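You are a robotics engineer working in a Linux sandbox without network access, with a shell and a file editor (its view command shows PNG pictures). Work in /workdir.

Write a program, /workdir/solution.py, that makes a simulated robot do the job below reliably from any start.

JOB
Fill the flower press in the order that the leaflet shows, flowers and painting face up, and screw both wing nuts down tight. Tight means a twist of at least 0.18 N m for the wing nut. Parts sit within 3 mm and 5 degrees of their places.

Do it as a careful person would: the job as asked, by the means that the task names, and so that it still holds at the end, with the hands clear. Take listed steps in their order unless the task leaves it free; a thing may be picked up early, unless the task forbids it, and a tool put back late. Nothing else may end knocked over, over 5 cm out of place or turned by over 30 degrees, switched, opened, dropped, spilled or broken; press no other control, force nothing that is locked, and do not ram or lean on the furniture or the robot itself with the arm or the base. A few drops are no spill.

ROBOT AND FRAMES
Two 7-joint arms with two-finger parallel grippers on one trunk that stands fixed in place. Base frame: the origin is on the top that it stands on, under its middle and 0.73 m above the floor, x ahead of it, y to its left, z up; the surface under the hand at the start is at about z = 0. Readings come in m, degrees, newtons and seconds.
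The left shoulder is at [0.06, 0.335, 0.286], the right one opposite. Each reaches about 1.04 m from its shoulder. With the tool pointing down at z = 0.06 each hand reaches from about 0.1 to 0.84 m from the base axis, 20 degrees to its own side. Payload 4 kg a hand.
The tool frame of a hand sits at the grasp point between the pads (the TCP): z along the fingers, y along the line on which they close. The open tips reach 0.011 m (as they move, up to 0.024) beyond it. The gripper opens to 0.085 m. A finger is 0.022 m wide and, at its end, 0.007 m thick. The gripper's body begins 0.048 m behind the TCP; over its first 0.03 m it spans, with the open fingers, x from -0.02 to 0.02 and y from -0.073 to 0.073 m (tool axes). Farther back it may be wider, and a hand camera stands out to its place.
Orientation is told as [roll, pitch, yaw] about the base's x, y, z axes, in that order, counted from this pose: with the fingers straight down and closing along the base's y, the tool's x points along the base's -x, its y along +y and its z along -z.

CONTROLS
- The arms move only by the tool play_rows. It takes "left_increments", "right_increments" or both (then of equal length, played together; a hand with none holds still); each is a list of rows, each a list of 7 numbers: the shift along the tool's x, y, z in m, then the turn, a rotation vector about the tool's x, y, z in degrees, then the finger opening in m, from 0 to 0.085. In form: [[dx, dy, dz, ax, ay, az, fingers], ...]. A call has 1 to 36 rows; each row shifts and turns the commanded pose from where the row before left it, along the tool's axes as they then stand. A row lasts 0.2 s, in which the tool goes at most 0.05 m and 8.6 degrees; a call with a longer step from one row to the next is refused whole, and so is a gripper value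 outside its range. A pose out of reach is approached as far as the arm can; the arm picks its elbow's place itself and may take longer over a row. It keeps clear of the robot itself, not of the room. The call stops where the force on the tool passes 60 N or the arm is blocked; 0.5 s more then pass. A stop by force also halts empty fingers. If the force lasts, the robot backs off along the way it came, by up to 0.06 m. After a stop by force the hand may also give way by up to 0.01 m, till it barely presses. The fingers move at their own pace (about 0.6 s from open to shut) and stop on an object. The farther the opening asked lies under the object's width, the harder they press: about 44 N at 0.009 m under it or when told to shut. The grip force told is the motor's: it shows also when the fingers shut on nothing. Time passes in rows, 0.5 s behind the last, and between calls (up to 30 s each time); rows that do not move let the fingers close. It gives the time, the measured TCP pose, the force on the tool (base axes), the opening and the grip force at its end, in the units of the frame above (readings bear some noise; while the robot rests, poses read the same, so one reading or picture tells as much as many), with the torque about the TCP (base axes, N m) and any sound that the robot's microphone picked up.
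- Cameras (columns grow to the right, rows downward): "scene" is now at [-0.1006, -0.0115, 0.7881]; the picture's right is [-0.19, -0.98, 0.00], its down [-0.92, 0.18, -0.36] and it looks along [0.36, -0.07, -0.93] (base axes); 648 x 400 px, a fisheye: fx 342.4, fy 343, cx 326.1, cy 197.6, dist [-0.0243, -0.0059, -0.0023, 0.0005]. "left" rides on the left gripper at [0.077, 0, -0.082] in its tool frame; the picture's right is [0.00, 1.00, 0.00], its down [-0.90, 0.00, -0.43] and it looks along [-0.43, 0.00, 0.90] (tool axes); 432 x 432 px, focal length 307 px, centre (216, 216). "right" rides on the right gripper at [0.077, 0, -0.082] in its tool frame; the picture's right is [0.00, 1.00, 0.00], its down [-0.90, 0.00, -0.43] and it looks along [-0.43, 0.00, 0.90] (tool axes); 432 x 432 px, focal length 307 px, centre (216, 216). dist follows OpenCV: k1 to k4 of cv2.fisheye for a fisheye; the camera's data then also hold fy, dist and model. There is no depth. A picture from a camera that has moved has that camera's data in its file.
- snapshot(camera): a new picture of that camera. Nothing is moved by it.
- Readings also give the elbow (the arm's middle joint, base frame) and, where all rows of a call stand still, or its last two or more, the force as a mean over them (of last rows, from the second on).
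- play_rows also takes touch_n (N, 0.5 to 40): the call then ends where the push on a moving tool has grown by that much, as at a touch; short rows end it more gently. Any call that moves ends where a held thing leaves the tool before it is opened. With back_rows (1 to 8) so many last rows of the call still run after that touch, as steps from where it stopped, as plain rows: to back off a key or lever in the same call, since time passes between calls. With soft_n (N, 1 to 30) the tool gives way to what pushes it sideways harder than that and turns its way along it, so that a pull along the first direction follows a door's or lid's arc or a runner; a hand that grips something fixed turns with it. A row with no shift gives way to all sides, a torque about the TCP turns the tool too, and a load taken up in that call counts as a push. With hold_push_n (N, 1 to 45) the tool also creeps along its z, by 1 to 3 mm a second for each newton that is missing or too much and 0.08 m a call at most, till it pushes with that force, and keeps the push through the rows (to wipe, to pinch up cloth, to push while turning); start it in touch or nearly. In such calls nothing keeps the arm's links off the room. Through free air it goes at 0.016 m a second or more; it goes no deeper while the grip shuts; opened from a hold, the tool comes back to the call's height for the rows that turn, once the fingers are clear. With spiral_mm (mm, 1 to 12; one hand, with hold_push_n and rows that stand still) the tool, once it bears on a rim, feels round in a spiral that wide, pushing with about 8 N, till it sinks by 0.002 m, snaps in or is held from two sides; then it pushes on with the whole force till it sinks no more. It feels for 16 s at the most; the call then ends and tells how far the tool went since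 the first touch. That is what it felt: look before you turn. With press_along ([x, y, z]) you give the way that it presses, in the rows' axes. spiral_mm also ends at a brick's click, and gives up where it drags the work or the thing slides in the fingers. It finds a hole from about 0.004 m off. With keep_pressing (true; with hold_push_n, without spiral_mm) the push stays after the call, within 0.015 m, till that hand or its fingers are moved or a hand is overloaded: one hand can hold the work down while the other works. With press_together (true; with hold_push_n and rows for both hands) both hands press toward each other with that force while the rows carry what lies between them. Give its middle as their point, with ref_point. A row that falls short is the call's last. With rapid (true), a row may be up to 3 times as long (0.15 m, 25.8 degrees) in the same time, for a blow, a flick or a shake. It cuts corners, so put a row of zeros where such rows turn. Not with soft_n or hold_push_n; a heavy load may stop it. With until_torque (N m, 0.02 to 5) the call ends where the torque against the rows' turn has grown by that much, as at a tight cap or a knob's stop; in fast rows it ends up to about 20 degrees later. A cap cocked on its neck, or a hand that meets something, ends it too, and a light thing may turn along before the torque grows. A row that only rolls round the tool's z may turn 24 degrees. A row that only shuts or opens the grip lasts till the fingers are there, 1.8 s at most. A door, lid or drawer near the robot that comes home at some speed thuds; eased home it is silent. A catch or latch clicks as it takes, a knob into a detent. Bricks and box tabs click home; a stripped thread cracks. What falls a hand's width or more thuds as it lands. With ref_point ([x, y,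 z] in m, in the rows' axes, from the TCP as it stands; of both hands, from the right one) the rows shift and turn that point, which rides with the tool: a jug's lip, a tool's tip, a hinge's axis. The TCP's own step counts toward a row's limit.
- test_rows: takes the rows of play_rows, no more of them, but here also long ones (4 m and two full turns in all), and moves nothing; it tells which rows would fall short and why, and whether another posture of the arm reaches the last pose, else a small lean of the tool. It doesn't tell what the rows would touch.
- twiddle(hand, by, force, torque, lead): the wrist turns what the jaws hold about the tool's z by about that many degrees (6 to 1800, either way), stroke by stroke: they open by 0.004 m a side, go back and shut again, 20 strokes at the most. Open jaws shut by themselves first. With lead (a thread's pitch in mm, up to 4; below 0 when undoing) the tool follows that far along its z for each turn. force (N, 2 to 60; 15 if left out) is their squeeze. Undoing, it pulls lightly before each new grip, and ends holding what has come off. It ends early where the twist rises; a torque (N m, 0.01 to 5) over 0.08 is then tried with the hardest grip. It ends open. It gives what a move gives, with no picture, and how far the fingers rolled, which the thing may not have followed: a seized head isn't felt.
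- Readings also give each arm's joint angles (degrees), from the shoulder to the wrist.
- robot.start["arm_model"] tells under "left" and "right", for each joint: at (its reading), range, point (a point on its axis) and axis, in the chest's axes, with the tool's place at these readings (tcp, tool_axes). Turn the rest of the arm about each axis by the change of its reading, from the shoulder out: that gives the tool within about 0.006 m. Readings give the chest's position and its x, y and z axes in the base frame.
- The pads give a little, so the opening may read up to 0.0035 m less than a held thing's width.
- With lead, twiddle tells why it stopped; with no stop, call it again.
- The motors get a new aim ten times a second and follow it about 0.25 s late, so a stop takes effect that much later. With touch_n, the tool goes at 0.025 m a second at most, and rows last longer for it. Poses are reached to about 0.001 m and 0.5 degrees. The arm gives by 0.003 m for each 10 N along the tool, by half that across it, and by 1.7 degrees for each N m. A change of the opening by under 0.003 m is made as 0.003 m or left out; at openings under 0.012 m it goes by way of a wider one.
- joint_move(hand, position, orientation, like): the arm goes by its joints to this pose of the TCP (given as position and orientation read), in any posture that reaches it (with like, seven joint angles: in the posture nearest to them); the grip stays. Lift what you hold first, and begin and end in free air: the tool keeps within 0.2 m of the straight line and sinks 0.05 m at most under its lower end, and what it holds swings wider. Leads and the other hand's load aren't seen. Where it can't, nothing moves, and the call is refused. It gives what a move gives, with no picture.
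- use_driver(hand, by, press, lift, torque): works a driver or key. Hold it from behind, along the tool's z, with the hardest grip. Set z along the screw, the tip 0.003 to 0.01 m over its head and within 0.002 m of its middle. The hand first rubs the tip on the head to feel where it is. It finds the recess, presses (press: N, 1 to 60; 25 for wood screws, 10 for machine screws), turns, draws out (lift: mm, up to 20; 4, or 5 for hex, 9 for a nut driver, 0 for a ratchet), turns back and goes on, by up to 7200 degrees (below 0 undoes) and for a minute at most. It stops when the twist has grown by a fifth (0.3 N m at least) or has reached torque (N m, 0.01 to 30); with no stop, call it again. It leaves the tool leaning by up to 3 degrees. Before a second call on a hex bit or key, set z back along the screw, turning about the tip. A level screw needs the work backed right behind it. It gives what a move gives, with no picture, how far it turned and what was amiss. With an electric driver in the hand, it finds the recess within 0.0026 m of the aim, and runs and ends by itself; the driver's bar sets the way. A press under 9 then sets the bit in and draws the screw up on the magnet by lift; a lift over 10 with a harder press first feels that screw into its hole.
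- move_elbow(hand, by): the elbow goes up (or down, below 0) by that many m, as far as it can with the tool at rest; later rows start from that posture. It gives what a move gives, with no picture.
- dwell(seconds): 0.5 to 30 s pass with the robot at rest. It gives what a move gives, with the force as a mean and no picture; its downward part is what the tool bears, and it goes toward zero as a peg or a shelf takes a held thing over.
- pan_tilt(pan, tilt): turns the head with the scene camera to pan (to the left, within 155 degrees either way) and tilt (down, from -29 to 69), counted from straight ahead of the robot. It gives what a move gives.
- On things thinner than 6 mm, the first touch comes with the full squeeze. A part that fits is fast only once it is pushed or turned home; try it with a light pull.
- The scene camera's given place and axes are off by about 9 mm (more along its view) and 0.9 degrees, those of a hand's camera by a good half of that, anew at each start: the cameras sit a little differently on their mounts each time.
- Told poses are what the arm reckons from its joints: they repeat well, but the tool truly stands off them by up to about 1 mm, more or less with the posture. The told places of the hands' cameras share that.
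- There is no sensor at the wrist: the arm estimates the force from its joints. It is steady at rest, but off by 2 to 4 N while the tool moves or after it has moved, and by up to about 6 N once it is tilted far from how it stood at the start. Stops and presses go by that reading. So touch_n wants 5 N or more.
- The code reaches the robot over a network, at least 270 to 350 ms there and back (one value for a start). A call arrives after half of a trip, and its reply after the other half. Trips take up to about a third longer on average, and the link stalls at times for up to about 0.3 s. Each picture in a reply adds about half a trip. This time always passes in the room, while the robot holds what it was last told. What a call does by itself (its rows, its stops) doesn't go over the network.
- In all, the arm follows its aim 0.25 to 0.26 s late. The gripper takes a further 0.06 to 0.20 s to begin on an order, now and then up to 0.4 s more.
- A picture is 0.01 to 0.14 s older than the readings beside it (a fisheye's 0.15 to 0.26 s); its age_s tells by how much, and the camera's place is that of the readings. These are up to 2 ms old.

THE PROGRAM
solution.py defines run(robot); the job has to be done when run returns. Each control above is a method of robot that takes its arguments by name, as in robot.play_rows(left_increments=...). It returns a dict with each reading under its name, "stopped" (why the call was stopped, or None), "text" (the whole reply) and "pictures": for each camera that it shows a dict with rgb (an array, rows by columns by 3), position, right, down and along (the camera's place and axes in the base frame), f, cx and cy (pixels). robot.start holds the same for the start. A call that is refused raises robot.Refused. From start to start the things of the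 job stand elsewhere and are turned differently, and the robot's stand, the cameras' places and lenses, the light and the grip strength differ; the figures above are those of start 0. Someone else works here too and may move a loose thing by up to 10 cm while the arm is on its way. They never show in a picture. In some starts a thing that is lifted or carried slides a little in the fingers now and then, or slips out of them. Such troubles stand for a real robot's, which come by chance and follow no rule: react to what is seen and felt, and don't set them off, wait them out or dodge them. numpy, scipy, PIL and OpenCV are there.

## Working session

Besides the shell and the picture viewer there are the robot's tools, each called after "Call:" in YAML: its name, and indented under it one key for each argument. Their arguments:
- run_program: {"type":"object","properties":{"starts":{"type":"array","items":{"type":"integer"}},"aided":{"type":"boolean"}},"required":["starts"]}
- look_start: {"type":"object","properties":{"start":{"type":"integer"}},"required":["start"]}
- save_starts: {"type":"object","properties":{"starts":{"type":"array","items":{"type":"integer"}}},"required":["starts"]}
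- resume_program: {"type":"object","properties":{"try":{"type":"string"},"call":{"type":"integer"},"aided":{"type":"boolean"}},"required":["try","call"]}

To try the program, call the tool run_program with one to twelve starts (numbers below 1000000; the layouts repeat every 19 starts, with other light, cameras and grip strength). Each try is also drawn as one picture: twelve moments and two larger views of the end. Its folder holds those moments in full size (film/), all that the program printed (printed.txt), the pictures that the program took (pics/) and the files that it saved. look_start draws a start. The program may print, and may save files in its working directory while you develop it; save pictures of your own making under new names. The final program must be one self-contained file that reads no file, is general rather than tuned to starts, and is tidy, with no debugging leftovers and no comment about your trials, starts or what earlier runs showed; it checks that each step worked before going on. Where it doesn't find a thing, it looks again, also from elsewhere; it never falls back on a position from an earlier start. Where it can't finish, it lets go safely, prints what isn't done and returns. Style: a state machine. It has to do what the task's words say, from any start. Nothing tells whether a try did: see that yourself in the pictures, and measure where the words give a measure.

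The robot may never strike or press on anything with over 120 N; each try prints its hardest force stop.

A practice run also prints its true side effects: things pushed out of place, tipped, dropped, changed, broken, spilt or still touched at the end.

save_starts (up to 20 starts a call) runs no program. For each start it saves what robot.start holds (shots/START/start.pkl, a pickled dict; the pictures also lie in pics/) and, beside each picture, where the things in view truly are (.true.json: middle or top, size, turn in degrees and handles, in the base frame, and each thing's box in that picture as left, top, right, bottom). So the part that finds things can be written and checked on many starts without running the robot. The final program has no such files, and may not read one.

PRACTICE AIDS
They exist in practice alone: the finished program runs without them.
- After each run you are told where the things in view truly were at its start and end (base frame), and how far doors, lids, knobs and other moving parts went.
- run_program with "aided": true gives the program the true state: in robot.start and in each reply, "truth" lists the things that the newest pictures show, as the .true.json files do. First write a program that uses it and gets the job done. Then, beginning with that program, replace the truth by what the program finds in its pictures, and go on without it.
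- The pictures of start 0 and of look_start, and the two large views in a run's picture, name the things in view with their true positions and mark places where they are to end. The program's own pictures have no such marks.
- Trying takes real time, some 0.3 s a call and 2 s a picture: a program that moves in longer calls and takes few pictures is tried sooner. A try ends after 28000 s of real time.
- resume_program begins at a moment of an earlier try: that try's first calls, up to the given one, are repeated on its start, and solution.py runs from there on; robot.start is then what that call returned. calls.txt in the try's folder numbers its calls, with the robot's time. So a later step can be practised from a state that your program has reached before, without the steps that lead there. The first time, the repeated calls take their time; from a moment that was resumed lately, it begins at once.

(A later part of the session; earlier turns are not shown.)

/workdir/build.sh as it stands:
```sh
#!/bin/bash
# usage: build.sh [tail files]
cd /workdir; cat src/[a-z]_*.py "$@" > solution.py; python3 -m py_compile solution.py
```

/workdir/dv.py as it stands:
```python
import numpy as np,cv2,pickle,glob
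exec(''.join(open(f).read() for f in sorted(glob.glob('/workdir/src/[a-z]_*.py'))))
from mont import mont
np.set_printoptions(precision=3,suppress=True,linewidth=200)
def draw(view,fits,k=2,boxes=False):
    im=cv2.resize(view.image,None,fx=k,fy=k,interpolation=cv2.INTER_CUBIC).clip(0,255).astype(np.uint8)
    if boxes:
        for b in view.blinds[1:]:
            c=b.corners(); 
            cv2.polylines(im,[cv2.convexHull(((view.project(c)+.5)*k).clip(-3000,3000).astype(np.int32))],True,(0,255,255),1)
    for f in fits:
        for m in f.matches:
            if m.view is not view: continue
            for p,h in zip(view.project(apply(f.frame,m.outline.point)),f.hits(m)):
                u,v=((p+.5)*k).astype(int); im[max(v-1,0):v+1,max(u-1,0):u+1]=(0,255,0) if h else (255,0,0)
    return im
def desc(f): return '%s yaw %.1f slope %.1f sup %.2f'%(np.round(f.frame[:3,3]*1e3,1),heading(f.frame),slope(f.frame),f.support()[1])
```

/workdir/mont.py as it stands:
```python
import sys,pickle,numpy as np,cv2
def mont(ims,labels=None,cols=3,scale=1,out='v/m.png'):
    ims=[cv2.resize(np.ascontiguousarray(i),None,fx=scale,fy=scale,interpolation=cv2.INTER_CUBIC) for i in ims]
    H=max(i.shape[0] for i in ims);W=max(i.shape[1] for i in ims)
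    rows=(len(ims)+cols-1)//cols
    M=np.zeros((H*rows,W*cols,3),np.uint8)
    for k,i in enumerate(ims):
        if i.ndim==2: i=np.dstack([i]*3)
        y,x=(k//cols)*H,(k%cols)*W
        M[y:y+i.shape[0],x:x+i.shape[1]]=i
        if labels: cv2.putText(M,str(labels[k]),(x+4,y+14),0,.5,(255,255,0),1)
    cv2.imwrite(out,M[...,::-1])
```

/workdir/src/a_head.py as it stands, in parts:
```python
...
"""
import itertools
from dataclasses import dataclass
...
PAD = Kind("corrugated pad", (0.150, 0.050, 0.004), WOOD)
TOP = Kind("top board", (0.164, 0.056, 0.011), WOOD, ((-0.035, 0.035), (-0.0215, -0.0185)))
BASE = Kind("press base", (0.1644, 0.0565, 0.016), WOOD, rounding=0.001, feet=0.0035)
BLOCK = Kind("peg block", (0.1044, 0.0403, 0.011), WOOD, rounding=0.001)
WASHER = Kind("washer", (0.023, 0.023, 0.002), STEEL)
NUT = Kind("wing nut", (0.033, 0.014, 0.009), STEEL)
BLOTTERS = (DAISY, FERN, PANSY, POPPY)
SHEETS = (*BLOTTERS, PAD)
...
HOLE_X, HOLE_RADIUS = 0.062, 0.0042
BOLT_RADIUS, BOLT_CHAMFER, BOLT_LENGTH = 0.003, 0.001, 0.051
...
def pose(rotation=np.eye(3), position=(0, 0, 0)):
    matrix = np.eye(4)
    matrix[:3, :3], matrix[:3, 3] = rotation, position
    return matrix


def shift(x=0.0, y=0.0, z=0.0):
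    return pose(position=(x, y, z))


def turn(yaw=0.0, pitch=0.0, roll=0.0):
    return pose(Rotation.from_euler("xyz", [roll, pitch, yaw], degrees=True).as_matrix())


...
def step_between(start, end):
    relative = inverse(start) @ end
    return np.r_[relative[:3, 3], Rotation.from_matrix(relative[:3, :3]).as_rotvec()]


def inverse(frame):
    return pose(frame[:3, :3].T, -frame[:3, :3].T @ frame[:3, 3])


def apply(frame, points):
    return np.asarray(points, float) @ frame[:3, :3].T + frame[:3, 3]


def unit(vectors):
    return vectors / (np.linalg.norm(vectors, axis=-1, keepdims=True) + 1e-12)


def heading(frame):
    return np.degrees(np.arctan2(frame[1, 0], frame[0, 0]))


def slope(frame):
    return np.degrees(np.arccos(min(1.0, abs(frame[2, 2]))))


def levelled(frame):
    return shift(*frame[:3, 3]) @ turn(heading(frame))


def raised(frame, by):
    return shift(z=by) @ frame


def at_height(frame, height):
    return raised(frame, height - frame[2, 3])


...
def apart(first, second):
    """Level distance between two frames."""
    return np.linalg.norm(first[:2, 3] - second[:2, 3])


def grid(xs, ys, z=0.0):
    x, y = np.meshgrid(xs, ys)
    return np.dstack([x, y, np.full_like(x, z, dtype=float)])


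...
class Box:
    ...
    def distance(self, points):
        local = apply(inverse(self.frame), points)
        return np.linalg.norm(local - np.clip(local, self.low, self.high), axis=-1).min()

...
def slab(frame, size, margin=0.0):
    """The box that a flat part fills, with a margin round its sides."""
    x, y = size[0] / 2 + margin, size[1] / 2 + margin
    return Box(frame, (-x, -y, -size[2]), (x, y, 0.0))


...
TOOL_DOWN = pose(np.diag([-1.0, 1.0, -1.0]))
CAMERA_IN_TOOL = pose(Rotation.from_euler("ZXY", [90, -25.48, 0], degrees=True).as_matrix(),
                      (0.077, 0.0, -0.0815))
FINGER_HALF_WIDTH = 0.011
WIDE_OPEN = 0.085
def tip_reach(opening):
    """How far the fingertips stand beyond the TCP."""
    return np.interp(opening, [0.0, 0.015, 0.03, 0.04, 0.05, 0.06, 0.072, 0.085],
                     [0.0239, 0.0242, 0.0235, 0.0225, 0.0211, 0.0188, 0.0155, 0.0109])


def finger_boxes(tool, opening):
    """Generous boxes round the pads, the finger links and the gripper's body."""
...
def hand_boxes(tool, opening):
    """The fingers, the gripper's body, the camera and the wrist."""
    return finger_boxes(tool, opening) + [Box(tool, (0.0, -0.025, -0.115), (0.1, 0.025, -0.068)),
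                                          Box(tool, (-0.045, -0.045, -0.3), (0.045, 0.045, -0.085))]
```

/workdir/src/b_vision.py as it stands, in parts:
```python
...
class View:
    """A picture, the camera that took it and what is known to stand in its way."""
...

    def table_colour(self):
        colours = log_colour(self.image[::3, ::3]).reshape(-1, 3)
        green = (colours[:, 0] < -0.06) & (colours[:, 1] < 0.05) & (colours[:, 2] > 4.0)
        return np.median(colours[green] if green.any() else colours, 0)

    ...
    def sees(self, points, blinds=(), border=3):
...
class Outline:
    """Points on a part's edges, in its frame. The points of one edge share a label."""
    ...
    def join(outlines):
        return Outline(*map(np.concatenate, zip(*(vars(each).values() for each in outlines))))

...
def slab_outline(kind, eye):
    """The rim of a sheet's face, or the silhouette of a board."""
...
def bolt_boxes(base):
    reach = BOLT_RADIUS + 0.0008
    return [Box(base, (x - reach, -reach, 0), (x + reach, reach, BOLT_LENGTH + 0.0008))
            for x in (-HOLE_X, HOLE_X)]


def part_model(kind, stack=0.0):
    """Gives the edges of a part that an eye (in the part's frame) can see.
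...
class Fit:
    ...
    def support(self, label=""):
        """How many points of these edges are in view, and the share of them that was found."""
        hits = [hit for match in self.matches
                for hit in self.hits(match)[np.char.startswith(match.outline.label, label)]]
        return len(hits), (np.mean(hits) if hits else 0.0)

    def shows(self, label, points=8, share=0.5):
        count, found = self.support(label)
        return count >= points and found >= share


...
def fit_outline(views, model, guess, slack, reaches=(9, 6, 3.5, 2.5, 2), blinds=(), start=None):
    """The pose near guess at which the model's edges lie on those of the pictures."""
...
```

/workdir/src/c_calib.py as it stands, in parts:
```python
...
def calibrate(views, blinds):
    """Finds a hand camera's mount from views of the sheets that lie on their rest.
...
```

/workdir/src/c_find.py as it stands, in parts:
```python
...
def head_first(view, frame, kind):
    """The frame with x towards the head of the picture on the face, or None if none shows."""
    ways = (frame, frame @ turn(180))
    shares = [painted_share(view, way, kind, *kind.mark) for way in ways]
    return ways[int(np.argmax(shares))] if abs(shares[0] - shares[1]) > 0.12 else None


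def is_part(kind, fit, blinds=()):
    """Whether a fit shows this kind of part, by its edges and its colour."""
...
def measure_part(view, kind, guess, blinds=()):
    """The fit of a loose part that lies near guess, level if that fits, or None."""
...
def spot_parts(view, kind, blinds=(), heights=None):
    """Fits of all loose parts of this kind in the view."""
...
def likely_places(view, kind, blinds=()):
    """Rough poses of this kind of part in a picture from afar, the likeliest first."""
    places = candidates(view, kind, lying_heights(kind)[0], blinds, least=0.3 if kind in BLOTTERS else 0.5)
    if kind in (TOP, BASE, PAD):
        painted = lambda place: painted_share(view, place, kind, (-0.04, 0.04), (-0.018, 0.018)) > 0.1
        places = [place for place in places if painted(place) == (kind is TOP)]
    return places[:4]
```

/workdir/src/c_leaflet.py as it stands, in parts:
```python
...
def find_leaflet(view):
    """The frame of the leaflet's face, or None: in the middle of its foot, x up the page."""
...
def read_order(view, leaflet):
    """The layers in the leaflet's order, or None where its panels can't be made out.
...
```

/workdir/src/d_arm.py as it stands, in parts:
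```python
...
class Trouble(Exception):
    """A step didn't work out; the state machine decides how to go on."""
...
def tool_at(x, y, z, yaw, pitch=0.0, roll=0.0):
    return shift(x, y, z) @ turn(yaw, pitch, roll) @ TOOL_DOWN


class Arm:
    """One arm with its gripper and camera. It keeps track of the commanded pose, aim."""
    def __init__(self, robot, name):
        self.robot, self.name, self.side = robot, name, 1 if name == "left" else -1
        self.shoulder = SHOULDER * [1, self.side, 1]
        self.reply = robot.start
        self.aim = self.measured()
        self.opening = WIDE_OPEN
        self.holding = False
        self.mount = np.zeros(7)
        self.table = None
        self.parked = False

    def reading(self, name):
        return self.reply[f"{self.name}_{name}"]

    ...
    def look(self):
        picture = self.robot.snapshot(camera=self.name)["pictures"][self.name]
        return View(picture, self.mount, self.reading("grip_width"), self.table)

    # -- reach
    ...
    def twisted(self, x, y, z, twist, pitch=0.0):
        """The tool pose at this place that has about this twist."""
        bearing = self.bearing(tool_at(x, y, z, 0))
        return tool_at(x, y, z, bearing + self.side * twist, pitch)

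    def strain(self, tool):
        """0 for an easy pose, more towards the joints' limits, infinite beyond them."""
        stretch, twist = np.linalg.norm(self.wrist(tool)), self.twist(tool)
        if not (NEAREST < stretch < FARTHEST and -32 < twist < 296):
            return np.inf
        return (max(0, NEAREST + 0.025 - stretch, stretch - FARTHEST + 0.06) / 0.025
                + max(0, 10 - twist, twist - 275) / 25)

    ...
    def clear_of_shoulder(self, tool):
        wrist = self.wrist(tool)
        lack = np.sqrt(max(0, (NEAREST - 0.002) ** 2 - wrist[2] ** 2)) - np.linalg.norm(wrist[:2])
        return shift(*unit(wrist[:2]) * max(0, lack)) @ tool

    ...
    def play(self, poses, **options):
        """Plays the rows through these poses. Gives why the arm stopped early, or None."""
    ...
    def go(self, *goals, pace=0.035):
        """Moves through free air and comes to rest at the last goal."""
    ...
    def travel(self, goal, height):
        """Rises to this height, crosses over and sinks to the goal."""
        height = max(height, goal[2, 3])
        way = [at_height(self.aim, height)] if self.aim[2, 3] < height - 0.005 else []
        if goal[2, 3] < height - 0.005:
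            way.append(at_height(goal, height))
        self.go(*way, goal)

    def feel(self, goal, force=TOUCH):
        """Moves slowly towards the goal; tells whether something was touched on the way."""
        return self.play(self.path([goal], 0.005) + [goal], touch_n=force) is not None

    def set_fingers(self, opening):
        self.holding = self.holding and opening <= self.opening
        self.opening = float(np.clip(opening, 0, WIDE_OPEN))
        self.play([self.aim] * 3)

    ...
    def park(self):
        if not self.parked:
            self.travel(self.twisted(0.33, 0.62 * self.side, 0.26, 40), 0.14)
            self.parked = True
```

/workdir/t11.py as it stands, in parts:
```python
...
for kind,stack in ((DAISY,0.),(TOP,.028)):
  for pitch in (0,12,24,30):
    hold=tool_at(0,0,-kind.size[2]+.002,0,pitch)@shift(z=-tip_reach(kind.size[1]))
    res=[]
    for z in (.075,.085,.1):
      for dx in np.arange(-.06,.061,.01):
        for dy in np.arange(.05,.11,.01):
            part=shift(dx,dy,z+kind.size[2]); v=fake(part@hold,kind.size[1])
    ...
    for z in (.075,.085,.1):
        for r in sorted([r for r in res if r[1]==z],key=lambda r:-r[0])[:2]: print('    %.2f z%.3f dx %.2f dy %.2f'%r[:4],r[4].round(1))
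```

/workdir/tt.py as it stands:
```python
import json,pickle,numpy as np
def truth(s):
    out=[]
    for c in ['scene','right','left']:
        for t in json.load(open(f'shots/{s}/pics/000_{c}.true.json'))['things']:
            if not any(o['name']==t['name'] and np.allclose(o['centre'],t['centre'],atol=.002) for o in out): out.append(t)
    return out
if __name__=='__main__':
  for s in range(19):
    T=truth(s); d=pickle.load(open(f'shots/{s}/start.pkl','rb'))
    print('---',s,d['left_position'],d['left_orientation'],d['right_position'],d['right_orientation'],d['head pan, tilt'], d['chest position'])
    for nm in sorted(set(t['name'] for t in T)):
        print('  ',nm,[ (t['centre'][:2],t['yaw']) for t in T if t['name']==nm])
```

```bash
cd /workdir && python3 - <<'E'
p='src/d_arm.py'; s=open(p).read()
s=s.replace('''        picture = self.robot.snapshot(camera=self.name)["pictures"][self.name]
        return View(picture, self.mount, self.reading("grip_width"), self.table)
''','''        """Takes a picture at rest. Its camera data tell the tool's pose best, so aim follows them."""
        picture = self.robot.snapshot(camera=self.name)["pictures"][self.name]
        view = View(picture, self.mount, self.reading("grip_width"), self.table)
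        self.aim = view.tool
        return view
''')
s=s.replace('''    def feel(self, goal''','''    def hop(self, goal):
        """Makes a correction too small for the arm to follow, by way of a little lift."""
        self.play([self.aim, raised(goal, 0.005), raised(goal, 0.005), goal, goal, goal])

    def feel(self, goal''')
open(p,'w').write(s)
E
cat > src/e_plan.py <<'E'


# ---------------------------------------------------------------- planning

CARRY_HEIGHT = 0.11         # of a carried part's underside
PITCHES = (0, 8, 16, 22, 28)


@dataclass
class Grip:
    arm: Arm
    hold: np.ndarray        # the tool's pose in the part's frame
    target: np.ndarray      # the part's place, in the frame of the press
    cost: float


def hold_on(kind, part, yaw, pitch):
    """The tool's pose, in the part's frame, for taking the part across its width."""
    width, thickness = kind.size[1:]
    corner = FINGER_HALF_WIDTH * np.sin(np.radians(pitch))
    floor = 0.0095 if part[2, 3] - thickness > 0.012 else 0.003 if kind is TOP else 0.0
    depth = min(thickness + 0.0025, part[2, 3] - floor - corner)
    return tool_at(0, 0, -depth, yaw, pitch) @ shift(z=-tip_reach(width))


def tips_below(kind, hold):
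    """How far the fingertips stand out below a part that is held like this."""
    corners = [[x, 0, tip_reach(kind.size[1])] for x in (-FINGER_HALF_WIDTH, FINGER_HALF_WIDTH)]
    return max(0.0, -kind.size[2] - apply(hold, corners)[:, 2].min())


def side_looks(press, placing, lift):
    """Tool poses to either side of the press from which the camera sees past the held part.

    placing is the tool's pose with the part in its place, lift how far it is raised from there.
    """
    along = levelled(placing @ TOOL_DOWN)
    back = 0.025 + 0.0012 * slope(placing)
    offsets = [along[:3, :3] @ [back, aside, lift] for aside in (0.098, -0.098)]
    return [shift(*offset) @ placing for offset in offsets]


def crowding(tool, opening, obstacles):
    """0 where the hand keeps well clear of these points, more the nearer it comes."""
    if not len(obstacles):
        return 0.0
    return 3 * max(0.0, 1 - min(box.distance(obstacles) for box in hand_boxes(tool, opening)) / 0.015)


def vantages(arm, place, distance):
    """Tool poses from which the camera looks down on this place, with what each costs."""
    for twist, pitch in itertools.product(range(0, 281, 20), (0, 12, 24)):
        tool = arm.twisted(*place[:2], 0, twist, pitch)
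        camera = tool @ CAMERA_IN_TOOL
        eye = place - distance * camera[:3, :3] @ unit(np.array([0, -0.15, 1]))
        tool = shift(*(eye - camera[:3, 3])) @ tool
        turning = abs(arm.twist(tool) - arm.twist(arm.aim))
        yield arm.strain(tool) + turning / 300 + (24 - pitch) / 100, tool
E
cat > src/f_job.py <<'E'


# ---------------------------------------------------------------- the job

TRIES_PER_STEP = 6


class Job:
    """A state machine. Each state is a method that gives the next state, or None at the end."""

    def __init__(self, robot):
        self.robot = robot
        self.arms = (Arm(robot, "left"), Arm(robot, "right"))
        self.leaflet = None
        self.places = {}        # kind: where parts of it were last seen
        self.press = None       # the base's frame; the pictures' heads point along its x
        self.stack = 0.0        # height of what lies on the base
        self.steps = []         # the parts still to be put on
        self.part = None        # the frame of the part in work, where it was found
        self.grip = None
        self.troubles = 0

    def run(self):
        state = self.read_leaflet
        while state:
            try:
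                state = state()
            except (Trouble, self.robot.Refused) as trouble:
                print(f"{state.__name__}: {trouble}")
                self.troubles += 1
                state = self.recover if self.troubles < TRIES_PER_STEP else None

    @property
    def kind(self):
        return self.steps[0]

    # -- looking for things

    def blinds(self):
        return [Box(self.leaflet, (-0.01, -0.22, -0.2), (0.31, 0.22, 0.004))]

    def obstacles(self):
        """Points on the leaflet's lower half and on the bolts."""
        points = [apply(self.leaflet, grid(np.arange(0, 0.3, 0.015), np.arange(-0.21, 0.211, 0.015)))]
        if self.press is not None:
            points.append(apply(self.press, [[x, 0, z] for x in (-HOLE_X, HOLE_X)
                                             for z in np.linspace(0, BOLT_LENGTH, 6)]))
        return np.vstack([each.reshape(-1, 3) for each in points])

    def use(self, arm):
        """Makes room for this arm."""
        for other in self.arms:
            if other is not arm:
                other.park()
        return arm

    def overview(self, pan=0, tilt=54):
        for arm in self.arms:
            arm.park()
        self.robot.pan_tilt(pan=pan, tilt=tilt)
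        return View(self.robot.snapshot(camera="scene")["pictures"]["scene"])

    def look_at(self, place, distance=0.26, arms=None):
        """A hand camera's view of this point, from whichever arm gets there more easily."""
        obstacles = self.obstacles()
        options = sorted(((cost + 0.5 * arm.parked + np.linalg.norm(place - arm.shoulder), arm, tool)
                          for arm in arms or self.arms for cost, tool in vantages(arm, place, distance)
                          if np.isfinite(cost)), key=lambda option: option[0])
        for _, arm, tool in options:
            if not crowding(tool, WIDE_OPEN, obstacles) and self.use(arm).reaches([tool]):
                arm.opening = WIDE_OPEN
                arm.travel(tool, 0.12)
                return arm.look()
        return None

    def loose_parts(self, view, kind):
        """Frames of the parts of this kind in the view that aren't on the press."""
        frames = [fit.frame for fit in spot_parts(view, kind, self.blinds())]
        if kind is not BASE and self.press is not None:
            frames = [frame for frame in frames if apart(frame, self.press) > 0.03]
        if kind.mark:
            frames = [head_first(view, frame, kind) for frame in frames]
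        return [frame for frame in frames if frame is not None]

    def search_places(self, kind):
        """Where to look: where it was last, where the head's camera sees it, then everywhere."""
        yield from (frame[:3, 3] for frame in self.places.get(kind, []))
        yield from (frame[:3, 3] for frame in likely_places(self.overview(), kind, self.blinds()))
        for index, y in enumerate(np.linspace(0.68, -0.58, 8)):
            yield from (np.array([x, y, 0.01]) for x in (0.2, 0.4)[::(-1) ** index])

    def find(self, kind):
        """The frame of a loose part of this kind, measured by a hand's camera."""
        for place in self.search_places(kind):
            view = self.look_at(place)
            frames = self.loose_parts(view, kind) if view else []
            if frames:
                self.places[kind] = sorted(frames, key=lambda frame: np.linalg.norm(frame[:3, 3] - place))
                return self.places[kind][0]
        raise Trouble(f"the {kind.name} isn't found")

    # -- getting ready

    def read_leaflet(self):
        for pan, tilt in ((0, 54), (0, 44), (15, 50), (-15, 50)):
            view = self.overview(pan, tilt)
            self.leaflet = find_leaflet(view)
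            layers = None if self.leaflet is None else read_order(view, self.leaflet)
            if layers:
                self.steps = [*layers, WASHER, WASHER, NUT, NUT]
                self.places = {kind: likely_places(view, kind, self.blinds())
                               for kind in (*SHEETS, TOP, BASE, BLOCK)}
                return self.calibrate_cameras
        raise Trouble("the leaflet can't be read")

    def calibrate_cameras(self):
        """Each hand looks at the sheets on its side from all round, which shows how its camera sits."""
        for arm in self.arms:
            if arm.table is not None:
                continue
            sheets = [frame[:3, 3] for kind in SHEETS for frame in self.places[kind][:4 if kind is PAD else 1]]
            own = sorted(sheets, key=lambda place: -arm.side * place[1])[:3 + self.troubles % 2]
            if not own:
                raise Trouble("no sheets are seen")
            away = np.mean(own, 0)[:2] - arm.shoulder[:2]
            middle = arm.shoulder[:2] + unit(away) * max(np.linalg.norm(away), 0.23)
            views = []
            for height, twist, pitch in ((0.19, 15, 0), (0.19, 85, 0), (0.19, 155, 0), (0.19, 225, 0),
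                                         (0.15, 120, 0), (0.12, 15, 20)):
                self.use(arm).go(arm.clear_of_shoulder(arm.twisted(*middle, height, twist, pitch)))
                views.append(arm.look())
            result = calibrate(views, self.blinds())
            if result is None:
                raise Trouble(f"the {arm.name} camera's views don't agree")
            arm.mount, found = result
            arm.table = np.median([view.table for view in views], 0)
            for kind in {kind for kind, _ in found}:
                frames = [frame for other, frame in found if other is kind]
                if kind.mark:
                    ways = [head_first(view, frames[0], kind) for view in views]
                    frames = [way for way in ways if way is not None][:1] or frames
                self.places[kind] = frames
        return self.find_press

    def find_press(self):
        """Finds the base, and settles which way the pictures' heads are to point on it."""
        self.find(TOP)
        self.press = self.find(BASE)
        def effort(yaw):
            return sum(min([grip.cost for grip in self.grips(kind, self.places[kind][0], [turn(yaw)])] + [20])
                       for kind in (*BLOTTERS, TOP) if self.places[kind])
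        self.press = self.press @ turn(min((0, 180), key=effort))
        return self.next_step

    # -- choosing a grip

    def grips(self, kind, part, targets):
        """The ways to take this part to one of these targets that the arms can reach, the best first."""
        obstacles, found = self.obstacles(), []
        for arm, target, yaw, pitch in itertools.product(self.arms, targets, (0, 180), PITCHES):
            hold = hold_on(kind, part, yaw, pitch)
            taking, placing = part @ hold, self.press @ target @ hold
            placing = raised(placing, self.stack + kind.size[2])
            looks = side_looks(self.press, placing, CARRY_HEIGHT - self.press[2, 3] - self.stack)
            strains = [min(arm.strain(look), 2) for look in looks]
            cost = (arm.strain(taking) + arm.strain(placing) + min(map(arm.strain, looks)) + max(strains)
                    + pitch / 30 + 0.3 * (pitch == 0))
            if np.isfinite(cost):
                cost += crowding(taking, kind.size[1] + 0.014, obstacles)
                found.append(Grip(arm, hold, target, cost + apart(part, pose(position=arm.shoulder))))
        return sorted(found, key=lambda grip: grip.cost)

    def placed(self):
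        """The frame that the part in work is to have on the press."""
        return raised(levelled(self.press) @ self.grip.target, self.stack + self.kind.size[2])

    def next_step(self):
        self.troubles = 0
        return self.find_part if self.steps else self.finish

    def find_part(self):
        if self.kind in (WASHER, NUT):
            return self.finish
        self.part = self.find(self.kind)
        return self.plan

    def plan(self):
        ways = [turn(0), turn(180)]
        grips = self.grips(self.kind, self.part, ways[:1] if self.kind.mark else ways)
        for self.grip in grips + self.grips(self.kind, self.part, ways[1:]):
            taking, placing = self.part @ self.grip.hold, self.placed() @ self.grip.hold
            if self.use(self.grip.arm).reaches([raised(taking, 0.09), taking, raised(taking, 0.09),
                                                raised(placing, 0.09), placing]):
                return self.approach
        raise Trouble(f"no arm can take the {self.kind.name} to the press")

    # -- picking up

    def approach(self):
        arm, kind = self.grip.arm, self.kind
        arm.opening = kind.size[1] + 0.014
        arm.travel(raised(self.part @ self.grip.hold, 0.085), 0.12)
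        fit = measure_part(arm.look(), kind, self.part, self.blinds())
        if fit is None or apart(fit.frame, self.part) > 0.008:
            raise Trouble(f"the {kind.name} isn't where it was")
        self.part = fit.frame
        return self.take

    def take(self):
        arm, kind = self.grip.arm, self.kind
        width, taking = kind.size[1], self.part @ self.grip.hold
        arm.go(raised(taking, 0.016))
        if arm.feel(taking):
            raise Trouble(f"a finger has met something beside the {kind.name}")
        arm.set_fingers(width - 0.004)
        if not (arm.grips() and -0.0045 < arm.reading("grip_width") - width < 0.003):
            raise Trouble(f"the fingers have missed the {kind.name}")
        arm.holding = True
        self.places[kind] = self.places[kind][1:]
        arm.go(raised(taking, 0.008), pace=0.008)
        return self.carry

    # -- putting on

    def measure_hold(self, view):
        """Measures how the part sits in the fingers; gives its frame."""
        guess = view.tool @ inverse(self.grip.hold)
        for slack, reaches in ((play(0.004, 0.003, 5, 2), (7, 4, 2.5, 2)),
                               (play(0.015, 0.01, 15, 4), (30, 20, 12, 7, 4, 2.5, 2))):
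            fit = fit_outline([view], part_model(self.kind), guess, slack, reaches)
            if is_part(self.kind, fit):
                self.grip.hold = inverse(fit.frame) @ view.tool
                return fit.frame
        raise Trouble(f"the {self.kind.name} can't be made out in the fingers")

    def measure_press(self, views, blinds=()):
        """Measures the base anew; tells whether it was found near where it stood."""
        fit = fit_outline(views, part_model(BASE, self.stack), at_height(levelled(self.press), BASE.size[2]),
                          play(0.005, 0.001, 0.25, 3), blinds=blinds)
        self.last_press=fit
        if not (fit.shows("", 50, 0.65) and fit.shows("bolt+") and fit.shows("bolt-")):
            return False
        self.press = fit.frame
        return True

    def carry(self):
        """Brings the part beside the press, where one picture shows both, on either side."""
        arm, views, blinds = self.grip.arm, [], []
        lift = CARRY_HEIGHT - self.press[2, 3] - self.stack
        looks = side_looks(self.press, self.placed() @ self.grip.hold, lift)
        for tool in sorted(looks, key=lambda look: apart(look, arm.aim)):
            if np.isfinite(arm.strain(tool)):
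                arm.travel(tool, tool[2, 3])
                views.append(arm.look())
                views[-1].blinds.append(slab(self.measure_hold(views[-1]), self.kind.size, 0.002))
        if not self.measure_press(views):
            raise Trouble("the press isn't where it was")
        return self.line_up

    def miss(self, held, wanted):
        """How far the held part's holes are off their places, seen from above."""
        holes = [[x, 0, -self.kind.size[2]] for x in (-HOLE_X, HOLE_X)]
        return np.linalg.norm((apply(held, holes) - apply(wanted, holes))[:, :2], axis=1).max()

    def line_up(self):
        arm = self.grip.arm
        over = raised(self.placed(), BOLT_LENGTH - self.stack + 0.004)
        arm.go(raised(over @ self.grip.hold, 0.015), over @ self.grip.hold)
        for _ in range(4):
            held = self.measure_hold(arm.look())
            self.last_miss=self.miss(held, over)
            if self.miss(held, over) < 0.0004 and slope(held) < 1.5:
                break
            arm.hop(over @ self.grip.hold)
        return self.thread

    def thread(self):
        """Lowers the part over the bolts' tips, and sees that they haven't pushed it askew."""
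        arm, hold = self.grip.arm, self.grip.hold
        touched = arm.feel(raised(arm.aim, -0.004 - self.kind.size[2] - 0.004))
        self.measure_hold(arm.look())
        moved = step_between(inverse(hold), inverse(self.grip.hold))
        self.last_moved=moved
        if touched or np.linalg.norm(moved[3:5]) > np.radians(2) or abs(moved[2]) > 0.002:
            raise Trouble(f"the {self.kind.name} has met a bolt's tip")
        return self.lay_down

    def lay_down(self):
        arm, kind = self.grip.arm, self.kind
        gap = tips_below(kind, self.grip.hold) + 0.0012
        goal = at_height(arm.aim, (self.placed() @ self.grip.hold)[2, 3] + gap)
        if arm.feel(goal) and arm.aim[2, 3] > goal[2, 3] + 0.004:
            raise Trouble(f"the {kind.name} sticks on the bolts")
        arm.set_fingers(kind.size[1] + 0.014)
        arm.go(raised(arm.aim, 0.09))
        return self.check_layer

    def check_layer(self):
        view, kind = self.grip.arm.look(), self.kind
        self.stack += kind.size[2]
        found = self.measure_press([view])
        self.stack -= kind.size[2]
        fit = fit_outline([view], lambda eye: Outline.join(slab_outline(kind, eye)), self.placed(),
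                          play(0.002, 0.003, 3, 2), (6, 4, 2.5, 2), bolt_boxes(self.press))
        off = step_between(self.placed(), fit.frame)
        self.last_check=(found,fit,off)
        if not (fit.shows("", 40, 0.6) and np.abs(off[:3]).max() < 0.0025 and slope(fit.frame) < 2):
            raise Trouble(f"the {kind.name} doesn't lie flat in the press")
        self.stack += self.steps.pop(0).size[2]
        return self.next_step

    def recover(self):
        return None

    def finish(self):
        for arm in self.arms:
            arm.park()


def run(robot):
    Job(robot).run()
E
cat > dev.py <<'E'


# ---- development tail
import pickle,time,traceback
np.set_printoptions(precision=2,suppress=True,linewidth=200)
LOG=[]; STATE=['']
def desc(f): return '%s y%.1f s%.1f'%(np.round(f[:3,3]*1e3,1),heading(f),slope(f))
def sup(f): return ' '.join('%s%d/%.2f'%(l,*f.support(l)) for l in sorted({str(x) for m in f.matches for x in m.outline.label}))
_look=Arm.look
def look(self):
    v=_look(self); LOG.append((STATE[0],self.name,dict(rgb=v.image.astype(np.uint8),right=v.told[:3,0],down=v.told[:3,1],along=v.told[:3,2],position=v.told[:3,3],f=v.told_focal[0],cx=v.centre[0],cy=v.centre[1]),self.reading('grip_width'),self.mount.copy(),self.table,snap(JOB[0]))); return v
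Arm.look=look
JOB=[None]
def snap(j):
    g=j.grip
    return dict(leaflet=j.leaflet,press=j.press,stack=j.stack,steps=[k.name for k in j.steps],part=j.part,grip=g and (g.arm.name,g.hold.copy(),g.target),places={k.name:v for k,v in j.places.items()},
      arms=[(a.mount,a.table,a.opening,a.holding,a.parked,a.aim) for a in j.arms],extra={k:v for k,v in vars(j).items() if k in EXTRA})
EXTRA=('bolts','done','washers','nuts','troubles')
def wrap(name):
    f=getattr(Job,name)
    def g(self,*a):
        STATE[0]=name; n0=len(LOG)
        STATES.append((name,NCALL[0],snap(self)))
        try: return f(self,*a)
        finally:
            t=max(x.reply['time'] for x in self.arms); s=''
            try:
              if name=='plan': s='%s %s %s pitch %.0f cost %.1f'%(self.kind.name,desc(self.part),self.grip.arm.name,slope(self.grip.hold),self.grip.cost)
              if name=='take': s='w %.4f f %.1f'%(self.grip.arm.reading('grip_width'),self.grip.arm.reading('finger_force'))
              if name=='carry': s='%s hold %s | %s'%(desc(self.press),desc(self.grip.hold),sup(self.last_press))
              if name=='line_up': s='miss %.2f'%(self.last_miss*1e3)
              if name=='thread': s='moved %s %s'%(self.last_moved[:3]*1e3,np.degrees(self.last_moved[3:]))
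              if name=='check_layer': s='%s %s off %s %s | %s'%(self.last_check[0],desc(self.press),self.last_check[2][:3]*1e3,np.degrees(self.last_check[2][3:]),sup(self.last_check[1]))
            except Exception as e: s='?'+repr(e)
            NOTES.append('%.0f c%d %s [%d:%d] %s'%(t,NCALL[0],name,n0,len(LOG),s))
    g.__name__=name; setattr(Job,name,g)
NOTES=[];STATES=[];NCALL=[0]
for n in 'read_leaflet calibrate_cameras find_press find_part plan approach take carry line_up thread lay_down check_layer recover finish'.split():
    if hasattr(Job,n): wrap(n)
class Counted:
    def __init__(s,r): s.r=r
    def __getattr__(s,n):
        a=getattr(s.r,n)
        if callable(a) and n!='Refused':
            def f(*x,**k):
                NCALL[0]+=1; return a(*x,**k)
            return f
        return a
def run(robot):
    JOB[0]=j=Job(Counted(robot))
    try: j.run()
    finally:
        pickle.dump((LOG,STATES),open('log.pkl','wb')); open('notes.txt','w').write('\n'.join(NOTES)+'\n')
E
./build.sh dev.py
cat > t12.py <<'E'
from dv import *
from tt import truth
class R: 
    start=pickle.load(open('shots/0/start.pkl','rb'))
for s in range(19):
    T=truth(s); j=Job(R); j.leaflet=shift(.53)@turn(0,-60.5)
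    fr=lambda n:[shift(*t['centre'][:2],t['foot_top_z'][1])@turn(t['yaw']) for t in T if t['name']==n]
    if not fr('flower press base'): print(s,'no base'); continue
    j.press=at_height(fr('flower press base')[0],.016)
    out=[]
    for yaw in (0,180):
        o=[]
        for k in (*BLOTTERS,TOP,PAD):
            for f in fr('painted top board' if k is TOP else k.name):
                g=j.grips(k,f,[turn(yaw)] if k.mark else [turn(0),turn(180)])
                if k.mark or yaw: o.append('%s%d:%.1f'%(g[0].arm.name[0],round(slope(g[0].hold)),g[0].cost) if g else '--')
        out.append(' '.join(o))
    print(s,' | '.join(out))
E
python3 t12.py
```

```text
0 l16:0.8 l16:1.4 l8:0.5 l16:0.8 r8:0.7 | r8:0.8 r0:2.9 l0:0.6 r8:0.9 r8:4.4 l8:0.8 l8:0.9 l22:2.8 r16:3.9
1 -- l22:2.7 r22:10.3 -- r0:3.0 | l28:2.4 -- l28:1.9 l28:2.8 r22:1.4 r22:1.2 r22:1.1 r22:1.0 r28:1.1
2 l0:1.2 l0:0.7 l16:3.1 l0:0.6 l0:0.7 | l0:2.2 l0:1.5 -- l8:1.6 l0:0.7 l0:0.6 l0:0.7 l0:0.8 l0:0.8
3 -- l16:2.7 r8:3.1 -- r0:1.2 | l16:3.8 -- l16:3.2 l22:4.4 r8:0.8 r8:0.6 r8:0.6 r16:0.8 r28:1.1
4 r28:2.1 l0:4.5 r16:1.2 -- r8:0.8 | l16:4.0 l0:3.0 r0:2.7 l16:4.6 r8:0.8 r8:0.7 r8:0.6 r8:0.5 r16:0.8
5 r8:0.9 r28:3.0 l8:0.6 r16:1.2 r8:0.7 | l8:0.5 l16:1.1 l8:0.6 l16:0.7 r8:0.7 r8:0.6 r8:0.5 r8:0.6 r8:1.2
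6 l8:0.6 r22:1.3 l8:0.7 r22:1.2 l8:1.0 | l8:0.6 l22:0.9 l8:0.7 l16:0.8 l8:0.9 r22:1.6 r22:2.1 r22:2.5 r22:1.1
7 r0:1.5 l0:0.6 r8:0.9 -- l0:0.8 | r8:1.3 l8:4.2 r8:0.9 l8:3.6 r8:2.6 r8:0.5 l0:0.9 l0:0.9 r22:1.8
8 l8:0.5 l16:1.2 l8:0.6 l16:0.7 r8:0.7 | l8:0.5 l16:1.2 l8:0.6 l16:0.7 r8:0.7 r8:0.5 r8:0.8 r0:1.1 r0:0.6
9 l8:0.6 r0:1.1 l8:0.7 l22:1.0 r0:0.9 | l8:0.6 r0:1.1 l8:0.7 r0:1.1 r0:1.1 l8:1.1 r22:4.0 r28:4.7 r0:0.9
10 -- l16:1.5 -- -- r8:0.9 | l22:3.2 -- l22:2.6 -- r0:1.2 r8:0.7 r8:0.6 r8:0.7 l16:1.7
11 r8:0.8 l0:1.5 l8:0.5 r8:0.9 l16:1.1 | r8:0.8 l0:1.5 l8:0.5 r8:0.9 l16:1.1 r8:0.5 l8:0.9 r16:1.6 r0:1.4
12 l8:0.6 l16:1.3 l8:0.6 l16:0.7 r8:0.7 | l8:0.6 l16:1.7 l8:0.6 r8:0.9 r8:0.7 r8:0.6 r8:0.5 r8:1.0 r0:0.7
13 l8:0.6 l8:0.9 l8:0.7 l8:0.5 r0:0.6 | l0:0.6 l8:1.0 l8:0.6 l8:0.6 r0:0.6 r8:0.5 r8:0.7 r8:1.4 r0:0.9
14 l8:0.5 l16:1.1 l8:0.6 l8:0.5 l8:0.8 | l0:0.6 r28:1.5 l8:0.6 l8:1.2 l8:0.8 r28:1.6 r28:2.0 r28:2.5 r22:1.9
15 r8:0.9 -- l8:0.7 r22:1.5 l8:1.0 | r0:0.9 l22:2.0 r8:0.8 l22:1.5 l8:0.8 r8:0.7 r16:0.8 r16:1.5 r16:2.1
16 -- l22:2.4 r8:5.1 -- r8:2.9 | l28:2.2 -- l28:1.7 l28:2.8 r8:1.1 r8:0.8 r8:0.7 r8:0.7 r16:1.1
17 r8:1.7 l0:0.6 r8:0.9 l0:1.4 l8:1.5 | l8:1.6 l0:4.9 r0:0.9 l8:1.9 l8:0.8 r8:0.6 r8:0.6 r8:0.5 r0:0.6
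18 -- l22:1.1 -- l16:1.3 l22:1.6 | l22:2.4 -- l22:1.9 l28:2.9 l22:1.1 l22:1.0 r16:0.9 r16:0.9 r16:0.8
```

```bash
cd /workdir && sed -i 's/^PITCHES = .*/PITCHES = (-24, -16, -8, 0, 8, 16, 22, 28)/; s/np.sin(np.radians(pitch))$/np.sin(np.radians(abs(pitch)))/' src/e_plan.py && sed -i 's|+ pitch / 30 + 0.3 \* (pitch == 0))|+ abs(pitch - 6) / (30 if pitch > 0 else 20))|' src/f_job.py && sed -i 's/round(slope(g\[0\].hold))/round(np.degrees(np.arcsin(g[0].hold[2,0])))/' t12.py && python3 t12.py
sed -i 's/for pitch in (0,12,24,30)/for pitch in (-24,-16,-8,0,12,28)/; s/for z in (.075,.085,.1)/for z in (.11,)/; s/np.arange(-.06,.061,.01)/np.arange(-.09,.091,.01)/; s/np.arange(.05,.11,.01)/np.arange(.05,.13,.01)/; s/\[:2\]: print/[:3]: print/' t11.py; python3 t11.py | sed 's/np.float64//g; s/np.str_//g'
```

```text
0 l16:0.6 l16:1.2 l8:0.3 l16:0.6 r8:0.5 | r8:0.6 l-16:1.3 r8:0.5 r8:0.7 r-24:2.6 l8:0.6 l8:0.7 r-24:1.7 r-16:1.3
1 -- l22:2.5 r22:10.1 -- r0:3.0 | l28:2.2 l-24:4.1 l28:1.7 l28:2.6 r22:1.2 r22:1.0 r22:0.9 r22:0.8 r28:0.9
2 l-8:1.0 l0:0.7 l-16:1.3 l0:0.6 l0:0.7 | l0:2.2 l8:1.4 -- l8:1.4 l0:0.7 l0:0.6 l0:0.7 l0:0.8 l0:0.8
3 -- l-16:2.0 r8:2.9 -- r8:1.2 | l-16:1.3 l-16:1.4 l-16:1.3 l-16:1.4 r8:0.6 r8:0.4 r8:0.4 r16:0.6 r28:0.9
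4 r28:1.9 l0:4.5 r16:1.0 -- r8:0.6 | l-8:1.2 l-8:1.0 l-8:1.0 l-8:1.2 r8:0.6 r8:0.5 r8:0.4 r8:0.3 r16:0.6
5 r8:0.7 r28:2.8 l8:0.4 r16:1.0 r8:0.5 | l8:0.3 l16:0.9 l8:0.4 l16:0.5 r8:0.5 r8:0.4 r8:0.3 r8:0.4 r-8:0.9
6 l8:0.4 r22:1.1 l8:0.5 r22:1.0 l8:0.8 | l8:0.4 l22:0.7 l8:0.5 l16:0.6 l8:0.7 r22:1.4 r22:1.9 r22:2.3 r22:0.9
7 l-8:1.1 l0:0.6 r8:0.7 l-8:0.9 r8:0.6 | r8:1.1 l8:4.0 r8:0.7 l8:3.4 r-16:2.3 r8:0.3 r22:0.7 l0:0.9 r22:1.6
8 l8:0.3 l16:1.0 l8:0.4 l16:0.5 r8:0.5 | l8:0.3 l16:1.0 l8:0.4 l16:0.5 r8:0.5 r8:0.3 r8:0.6 r-8:1.0 r0:0.6
9 l8:0.4 r0:1.1 l8:0.5 l22:0.8 l8:0.8 | l8:0.4 r0:1.1 l8:0.5 r0:1.1 r0:1.1 l8:0.9 r-24:1.7 r-16:1.3 r0:0.9
10 -- l16:1.3 -- -- r8:0.7 | l-24:1.7 l-24:1.9 l-24:1.7 l-24:1.8 r0:1.2 r8:0.5 r8:0.4 r8:0.5 l16:1.5
11 r8:0.6 l-8:1.0 l8:0.3 r8:0.7 l16:0.9 | r8:0.6 l-8:1.0 l8:0.3 r8:0.7 l16:0.9 r8:0.3 l8:0.7 r-16:1.3 r-8:1.0
12 l8:0.4 l16:1.1 l8:0.4 l16:0.5 r8:0.5 | l8:0.4 l-16:1.4 l8:0.4 r8:0.7 r8:0.5 r8:0.4 r8:0.3 r8:0.8 r0:0.7
13 l8:0.4 l8:0.7 l8:0.5 l8:0.3 r0:0.6 | l8:0.4 l8:0.8 l8:0.4 l8:0.4 l8:0.5 r8:0.3 r8:0.5 r-8:0.9 r0:0.9
14 l8:0.3 l16:0.9 l8:0.4 l8:0.3 l8:0.6 | l0:0.6 l-8:1.2 l8:0.4 l-8:0.9 l8:0.6 r28:1.4 r28:1.8 r28:2.3 r22:1.7
15 r8:0.7 -- l8:0.5 r22:1.3 l8:0.8 | r0:0.9 l-24:1.7 r8:0.6 l22:1.3 l8:0.6 r8:0.5 r16:0.6 r16:1.3 r-8:1.1
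16 -- l22:2.2 r8:4.9 -- r8:2.7 | l28:2.0 l-24:3.9 l28:1.5 l28:2.6 r8:0.9 r8:0.6 r8:0.5 r8:0.5 r16:0.9
17 l-8:1.2 l0:0.6 r8:0.7 l-8:1.0 l8:1.3 | l8:1.4 l8:4.7 r8:0.8 l8:1.7 l8:0.6 r8:0.4 r8:0.4 r8:0.3 r0:0.6
18 -- l22:0.9 -- l16:1.1 l22:1.4 | l22:2.2 l-24:3.9 l22:1.7 l28:2.7 l22:0.9 l22:0.8 r16:0.7 r16:0.7 r16:0.6
daisy blotter -24 {('end+'): (1.0), ('end-'): (1.0), ('hole+'): (1.0), ('hole-'): (1.0), ('side+'): (0.81), ('side-'): (0.81)}
    1.23 z0.110 dx -0.02 dy 0.08 [0.7 0.9 0.6 0.9 0.2 0.8]
    1.18 z0.110 dx -0.00 dy 0.07 [1.  0.9 0.4 0.  0.3 0.8]
    1.14 z0.110 dx -0.03 dy 0.09 [0.6 0.7 0.8 0.8 0.2 0.8]
daisy blotter -16 {('end+'): (1.0), ('end-'): (1.0), ('hole+'): (1.0), ('hole-'): (1.0), ('side+'): (0.81), ('side-'): (0.81)}
    1.14 z0.110 dx -0.01 dy 0.09 [0.6 0.6 0.7 0.8 0.2 0.8]
    1.09 z0.110 dx 0.01 dy 0.07 [0.8 1.  0.5 0.  0.2 0.9]
    1.00 z0.110 dx -0.01 dy 0.08 [0.5 1.  0.5 1.  0.2 0.9]
daisy blotter -8 {('end+'): (1.0), ('end-'): (1.0), ('hole+'): (1.0), ('hole-'): (1.0), ('side+'): (0.81), ('side-'): (0.81)}
    1.15 z0.110 dx -0.00 dy 0.09 [0.6 0.7 0.6 0.9 1.  0.9]
    1.11 z0.110 dx 0.02 dy 0.08 [0.9 0.8 0.9 0.  0.2 0.9]
    1.04 z0.110 dx 0.02 dy 0.07 [0.7 1.  0.7 0.  0.2 0.9]
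daisy blotter 0 {('end+'): (1.0), ('end-'): (1.0), ('hole+'): (1.0), ('hole-'): (1.0), ('side+'): (0.81), ('side-'): (0.81)}
    1.42 z0.110 dx 0.02 dy 0.09 [1.  0.8 0.7 0.9 1.  0.9]
    1.18 z0.110 dx 0.03 dy 0.08 [0.9 1.  0.6 0.  0.2 1. ]
    1.12 z0.110 dx 0.02 dy 0.10 [1.  0.5 1.  0.8 1.  0.7]
daisy blotter 12 {('end+'): (0.0), ('end-'): (1.0), ('hole+'): (0.54), ('hole-'): (1.0), ('side+'): (0.75), ('side-'): (0.75)}
    1.47 z0.110 dx 0.04 dy 0.09 [1.  1.  0.2 1.  0.9 1. ]
    1.33 z0.110 dx 0.04 dy 0.10 [1.  0.8 0.4 1.  1.  1. ]
    1.29 z0.110 dx 0.03 dy 0.10 [1.  0.8 0.2 1.  0.9 1. ]
daisy blotter 28 {('end+'): (0.0), ('end-'): (1.0), ('hole+'): (0.0), ('hole-'): (1.0), ('side+'): (0.65), ('side-'): (0.65)}
    1.80 z0.110 dx 0.08 dy 0.10 [1. 1. 1. 1. 1. 1.]
    1.80 z0.110 dx 0.08 dy 0.11 [1. 1. 1. 1. 1. 1.]
    1.78 z0.110 dx 0.08 dy 0.09 [1.  1.  0.9 1.  1.  1. ]
top board -24 {('end+'): (1.0), ('end-'): (1.0), ('hole+'): (1.0), ('hole-'): (1.0), ('side+'): (0.79), ('side-'): (0.81)}
    0.82 z0.110 dx -0.00 dy 0.07 [0.7 0.7 0.  0.  0.2 0. ]
    0.61 z0.110 dx -0.02 dy 0.08 [0.4 0.8 0.  0.8 0.1 0. ]
    0.47 z0.110 dx -0.01 dy 0.08 [0.6 0.4 0.  0.  0.2 0. ]
top board -16 {('end+'): (1.0), ('end-'): (1.0), ('hole+'): (1.0), ('hole-'): (1.0), ('side+'): (0.81), ('side-'): (0.81)}
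    0.80 z0.110 dx -0.09 dy 0.06 [0.6 0.8 0.  0.1 0.  1. ]
    0.74 z0.110 dx 0.01 dy 0.07 [0.6 1.  0.  0.  0.1 0. ]
    0.53 z0.110 dx 0.02 dy 0.06 [0.4 0.7 0.  0.  0.1 0. ]
top board -8 {('end+'): (1.0), ('end-'): (1.0), ('hole+'): (1.0), ('hole-'): (1.0), ('side+'): (0.83), ('side-'): (0.83)}
    1.24 z0.110 dx -0.08 dy 0.06 [1.  1.  0.  0.2 0.  1. ]
    1.05 z0.110 dx -0.09 dy 0.06 [1.  0.8 0.  0.2 0.  1. ]
    0.77 z0.110 dx -0.07 dy 0.06 [0.5 1.  0.  0.2 0.  1. ]
top board 0 {('end+'): (0.0), ('end-'): (1.0), ('hole+'): (0.88), ('hole-'): (1.0), ('side+'): (0.72), ('side-'): (0.72)}
    0.76 z0.110 dx -0.04 dy 0.05 [0.6 0.6 0.  0.2 0.  1. ]
    0.75 z0.110 dx -0.08 dy 0.06 [0.5 1.  0.  0.4 0.  1. ]
    0.75 z0.110 dx -0.07 dy 0.06 [0.5 1.  0.  0.4 0.  1. ]
top board 12 {('end+'): (0.0), ('end-'): (1.0), ('hole+'): (0.0), ('hole-'): (1.0), ('side+'): (0.66), ('side-'): (0.66)}
    1.25 z0.110 dx 0.04 dy 0.09 [1. 1. 0. 1. 0. 0.]
    0.93 z0.110 dx 0.05 dy 0.07 [1.  0.8 0.  0.  0.1 0. ]
    0.93 z0.110 dx 0.05 dy 0.08 [1.  0.8 0.  0.  0.1 0. ]
top board 28 {('end+'): (0.0), ('end-'): (1.0), ('hole+'): (0.0), ('hole-'): (1.0), ('side+'): (0.57), ('side-'): (0.57)}
    1.72 z0.110 dx 0.08 dy 0.11 [1. 1. 1. 1. 1. 0.]
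    1.72 z0.110 dx 0.08 dy 0.10 [1. 1. 1. 1. 1. 0.]
    1.65 z0.110 dx 0.08 dy 0.09 [1.  1.  0.8 1.  1.  0. ]
```

```bash
cd /workdir && python3 - <<'E'
p='src/b_vision.py'; s=open(p).read()
s=s.replace('''    def table_colour(self):''','''    def moved_to(self, tool, opening):
        """What a hand's camera would have in view from there."""
        view = copy.copy(self)
        view.camera = tool @ inverse(self.tool) @ self.camera
        view.eye, view.tool, view.blinds = view.camera[:3, 3], tool, finger_boxes(tool, opening)
        return view

    def table_colour(self):''')
open(p,'w').write(s)
p='src/a_head.py'; s=open(p).read()
s=s.replace("import itertools","import copy\nimport itertools"); open(p,'w').write(s)
p='src/d_arm.py'; s=open(p).read()
s=s.replace('''        view = View(picture, self.mount, self.reading("grip_width"), self.table)
        self.aim = view.tool
        return view
''','''        self.view = View(picture, self.mount, self.reading("grip_width"), self.table)
        self.aim = self.view.tool
        return self.view
''').replace("        self.table = None\n","        self.table = None\n        self.view = None\n"); open(p,'w').write(s)
p='src/e_plan.py'; s=open(p).read()
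i=s.index('def side_looks'); j=s.index('def crowding')
s=s[:i]+'''def side_looks(grip, kind, placed, press, stack):
    """Tool poses, one to either side of the press, at which the camera sees past the held part."""
    arm, model, looks = grip.arm, part_model(BASE, stack), []
    along = levelled(placed @ grip.hold @ TOOL_DOWN)[:3, :3]

    def merit(part):
        view = arm.view.moved_to(part @ grip.hold, kind.size[1])
        outline = model(apply(inverse(press), view.eye))
        seen = view.sees(apply(press, outline.point), [slab(part, kind.size, 0.003)], border=12)
        bolts = [seen[outline.label == label].mean() for label in ("bolt+", "bolt-")]
        return min(bolts) + seen.mean() - 0.15 * arm.strain(view.tool) - 6 * part[2, 3]

    for side in (1, -1):
        parts = [at_height(shift(*along @ [back, side * aside, 0]) @ placed, height + kind.size[2])
                 for back in np.arange(-0.03, 0.08, 0.015) for aside in (0.07, 0.085, 0.1)
                 for height in (CARRY_HEIGHT, CARRY_HEIGHT + 0.025)]
        parts = [part for part in parts if np.isfinite(arm.strain(part @ grip.hold))]
        if parts:
            looks.append(max(parts, key=merit) @ grip.hold)
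    return sorted(looks, key=lambda look: apart(look, arm.aim))


'''+s[j:]
s=s.replace("CARRY_HEIGHT = 0.11 ","CARRY_HEIGHT = 0.105")
open(p,'w').write(s)
p='src/f_job.py'; s=open(p).read()
i=s.index('            looks = side_looks(self.press, placing'); j=s.index('            if np.isfinite(cost):\n                cost += crowding')
s=s[:i]+'''            cost = (arm.strain(taking) + arm.strain(placing) + arm.strain(raised(placing, 0.07))
                    + abs(pitch - 6) / (30 if pitch > 0 else 18))
'''+s[j:]
i=s.index('        arm, views, blinds = self.grip.arm, [], []'); j=s.index('        if not self.measure_press(views):')
s=s[:i]+'''        arm, views = self.grip.arm, []
        for tool in side_looks(self.grip, self.kind, self.placed(), self.press, self.stack):
            arm.travel(tool, tool[2, 3])
            views.append(arm.look())
            views[-1].blinds.append(slab(self.measure_hold(views[-1]), self.kind.size, 0.002))
'''+s[j:]
open(p,'w').write(s)
E
python3 t12.py | sed -n '2p;4p;5p;11p;17p;19p'; ./build.sh dev.py
```

```text
1 -- l22:2.2 -- -- r0:1.0 | l28:1.9 l-24:2.3 l28:1.4 l-24:2.2 r8:0.7 r8:0.5 r8:0.4 r8:0.4 r28:0.9
3 -- l16:1.9 r8:2.9 -- r8:1.2 | l-16:1.4 l-16:1.6 l-16:1.4 l-16:1.5 r8:0.6 r8:0.4 r8:0.4 r16:0.6 r28:0.9
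4 r28:1.9 l0:3.7 r16:1.0 -- r8:0.6 | l-8:1.3 l-8:1.0 l-8:1.0 l-8:1.3 r8:0.6 r8:0.5 r8:0.4 r8:0.3 r16:0.6
10 -- l16:0.8 -- -- l16:0.7 | l-16:1.5 l-16:1.6 l-24:1.8 l-16:1.6 l16:0.7 r8:0.5 r8:0.4 r8:0.5 l16:0.9
16 -- l22:2.1 r8:2.9 -- r8:0.7 | l28:2.0 l-24:2.1 l28:1.4 l-24:2.0 r8:0.7 r8:0.4 r8:0.3 r8:0.4 r16:0.9
18 -- l22:0.9 -- l16:1.1 l22:1.4 | l-24:2.0 l-24:2.1 l22:1.7 l-24:2.0 l22:0.9 r8:0.5 r8:0.5 r8:0.4 r8:0.3
```

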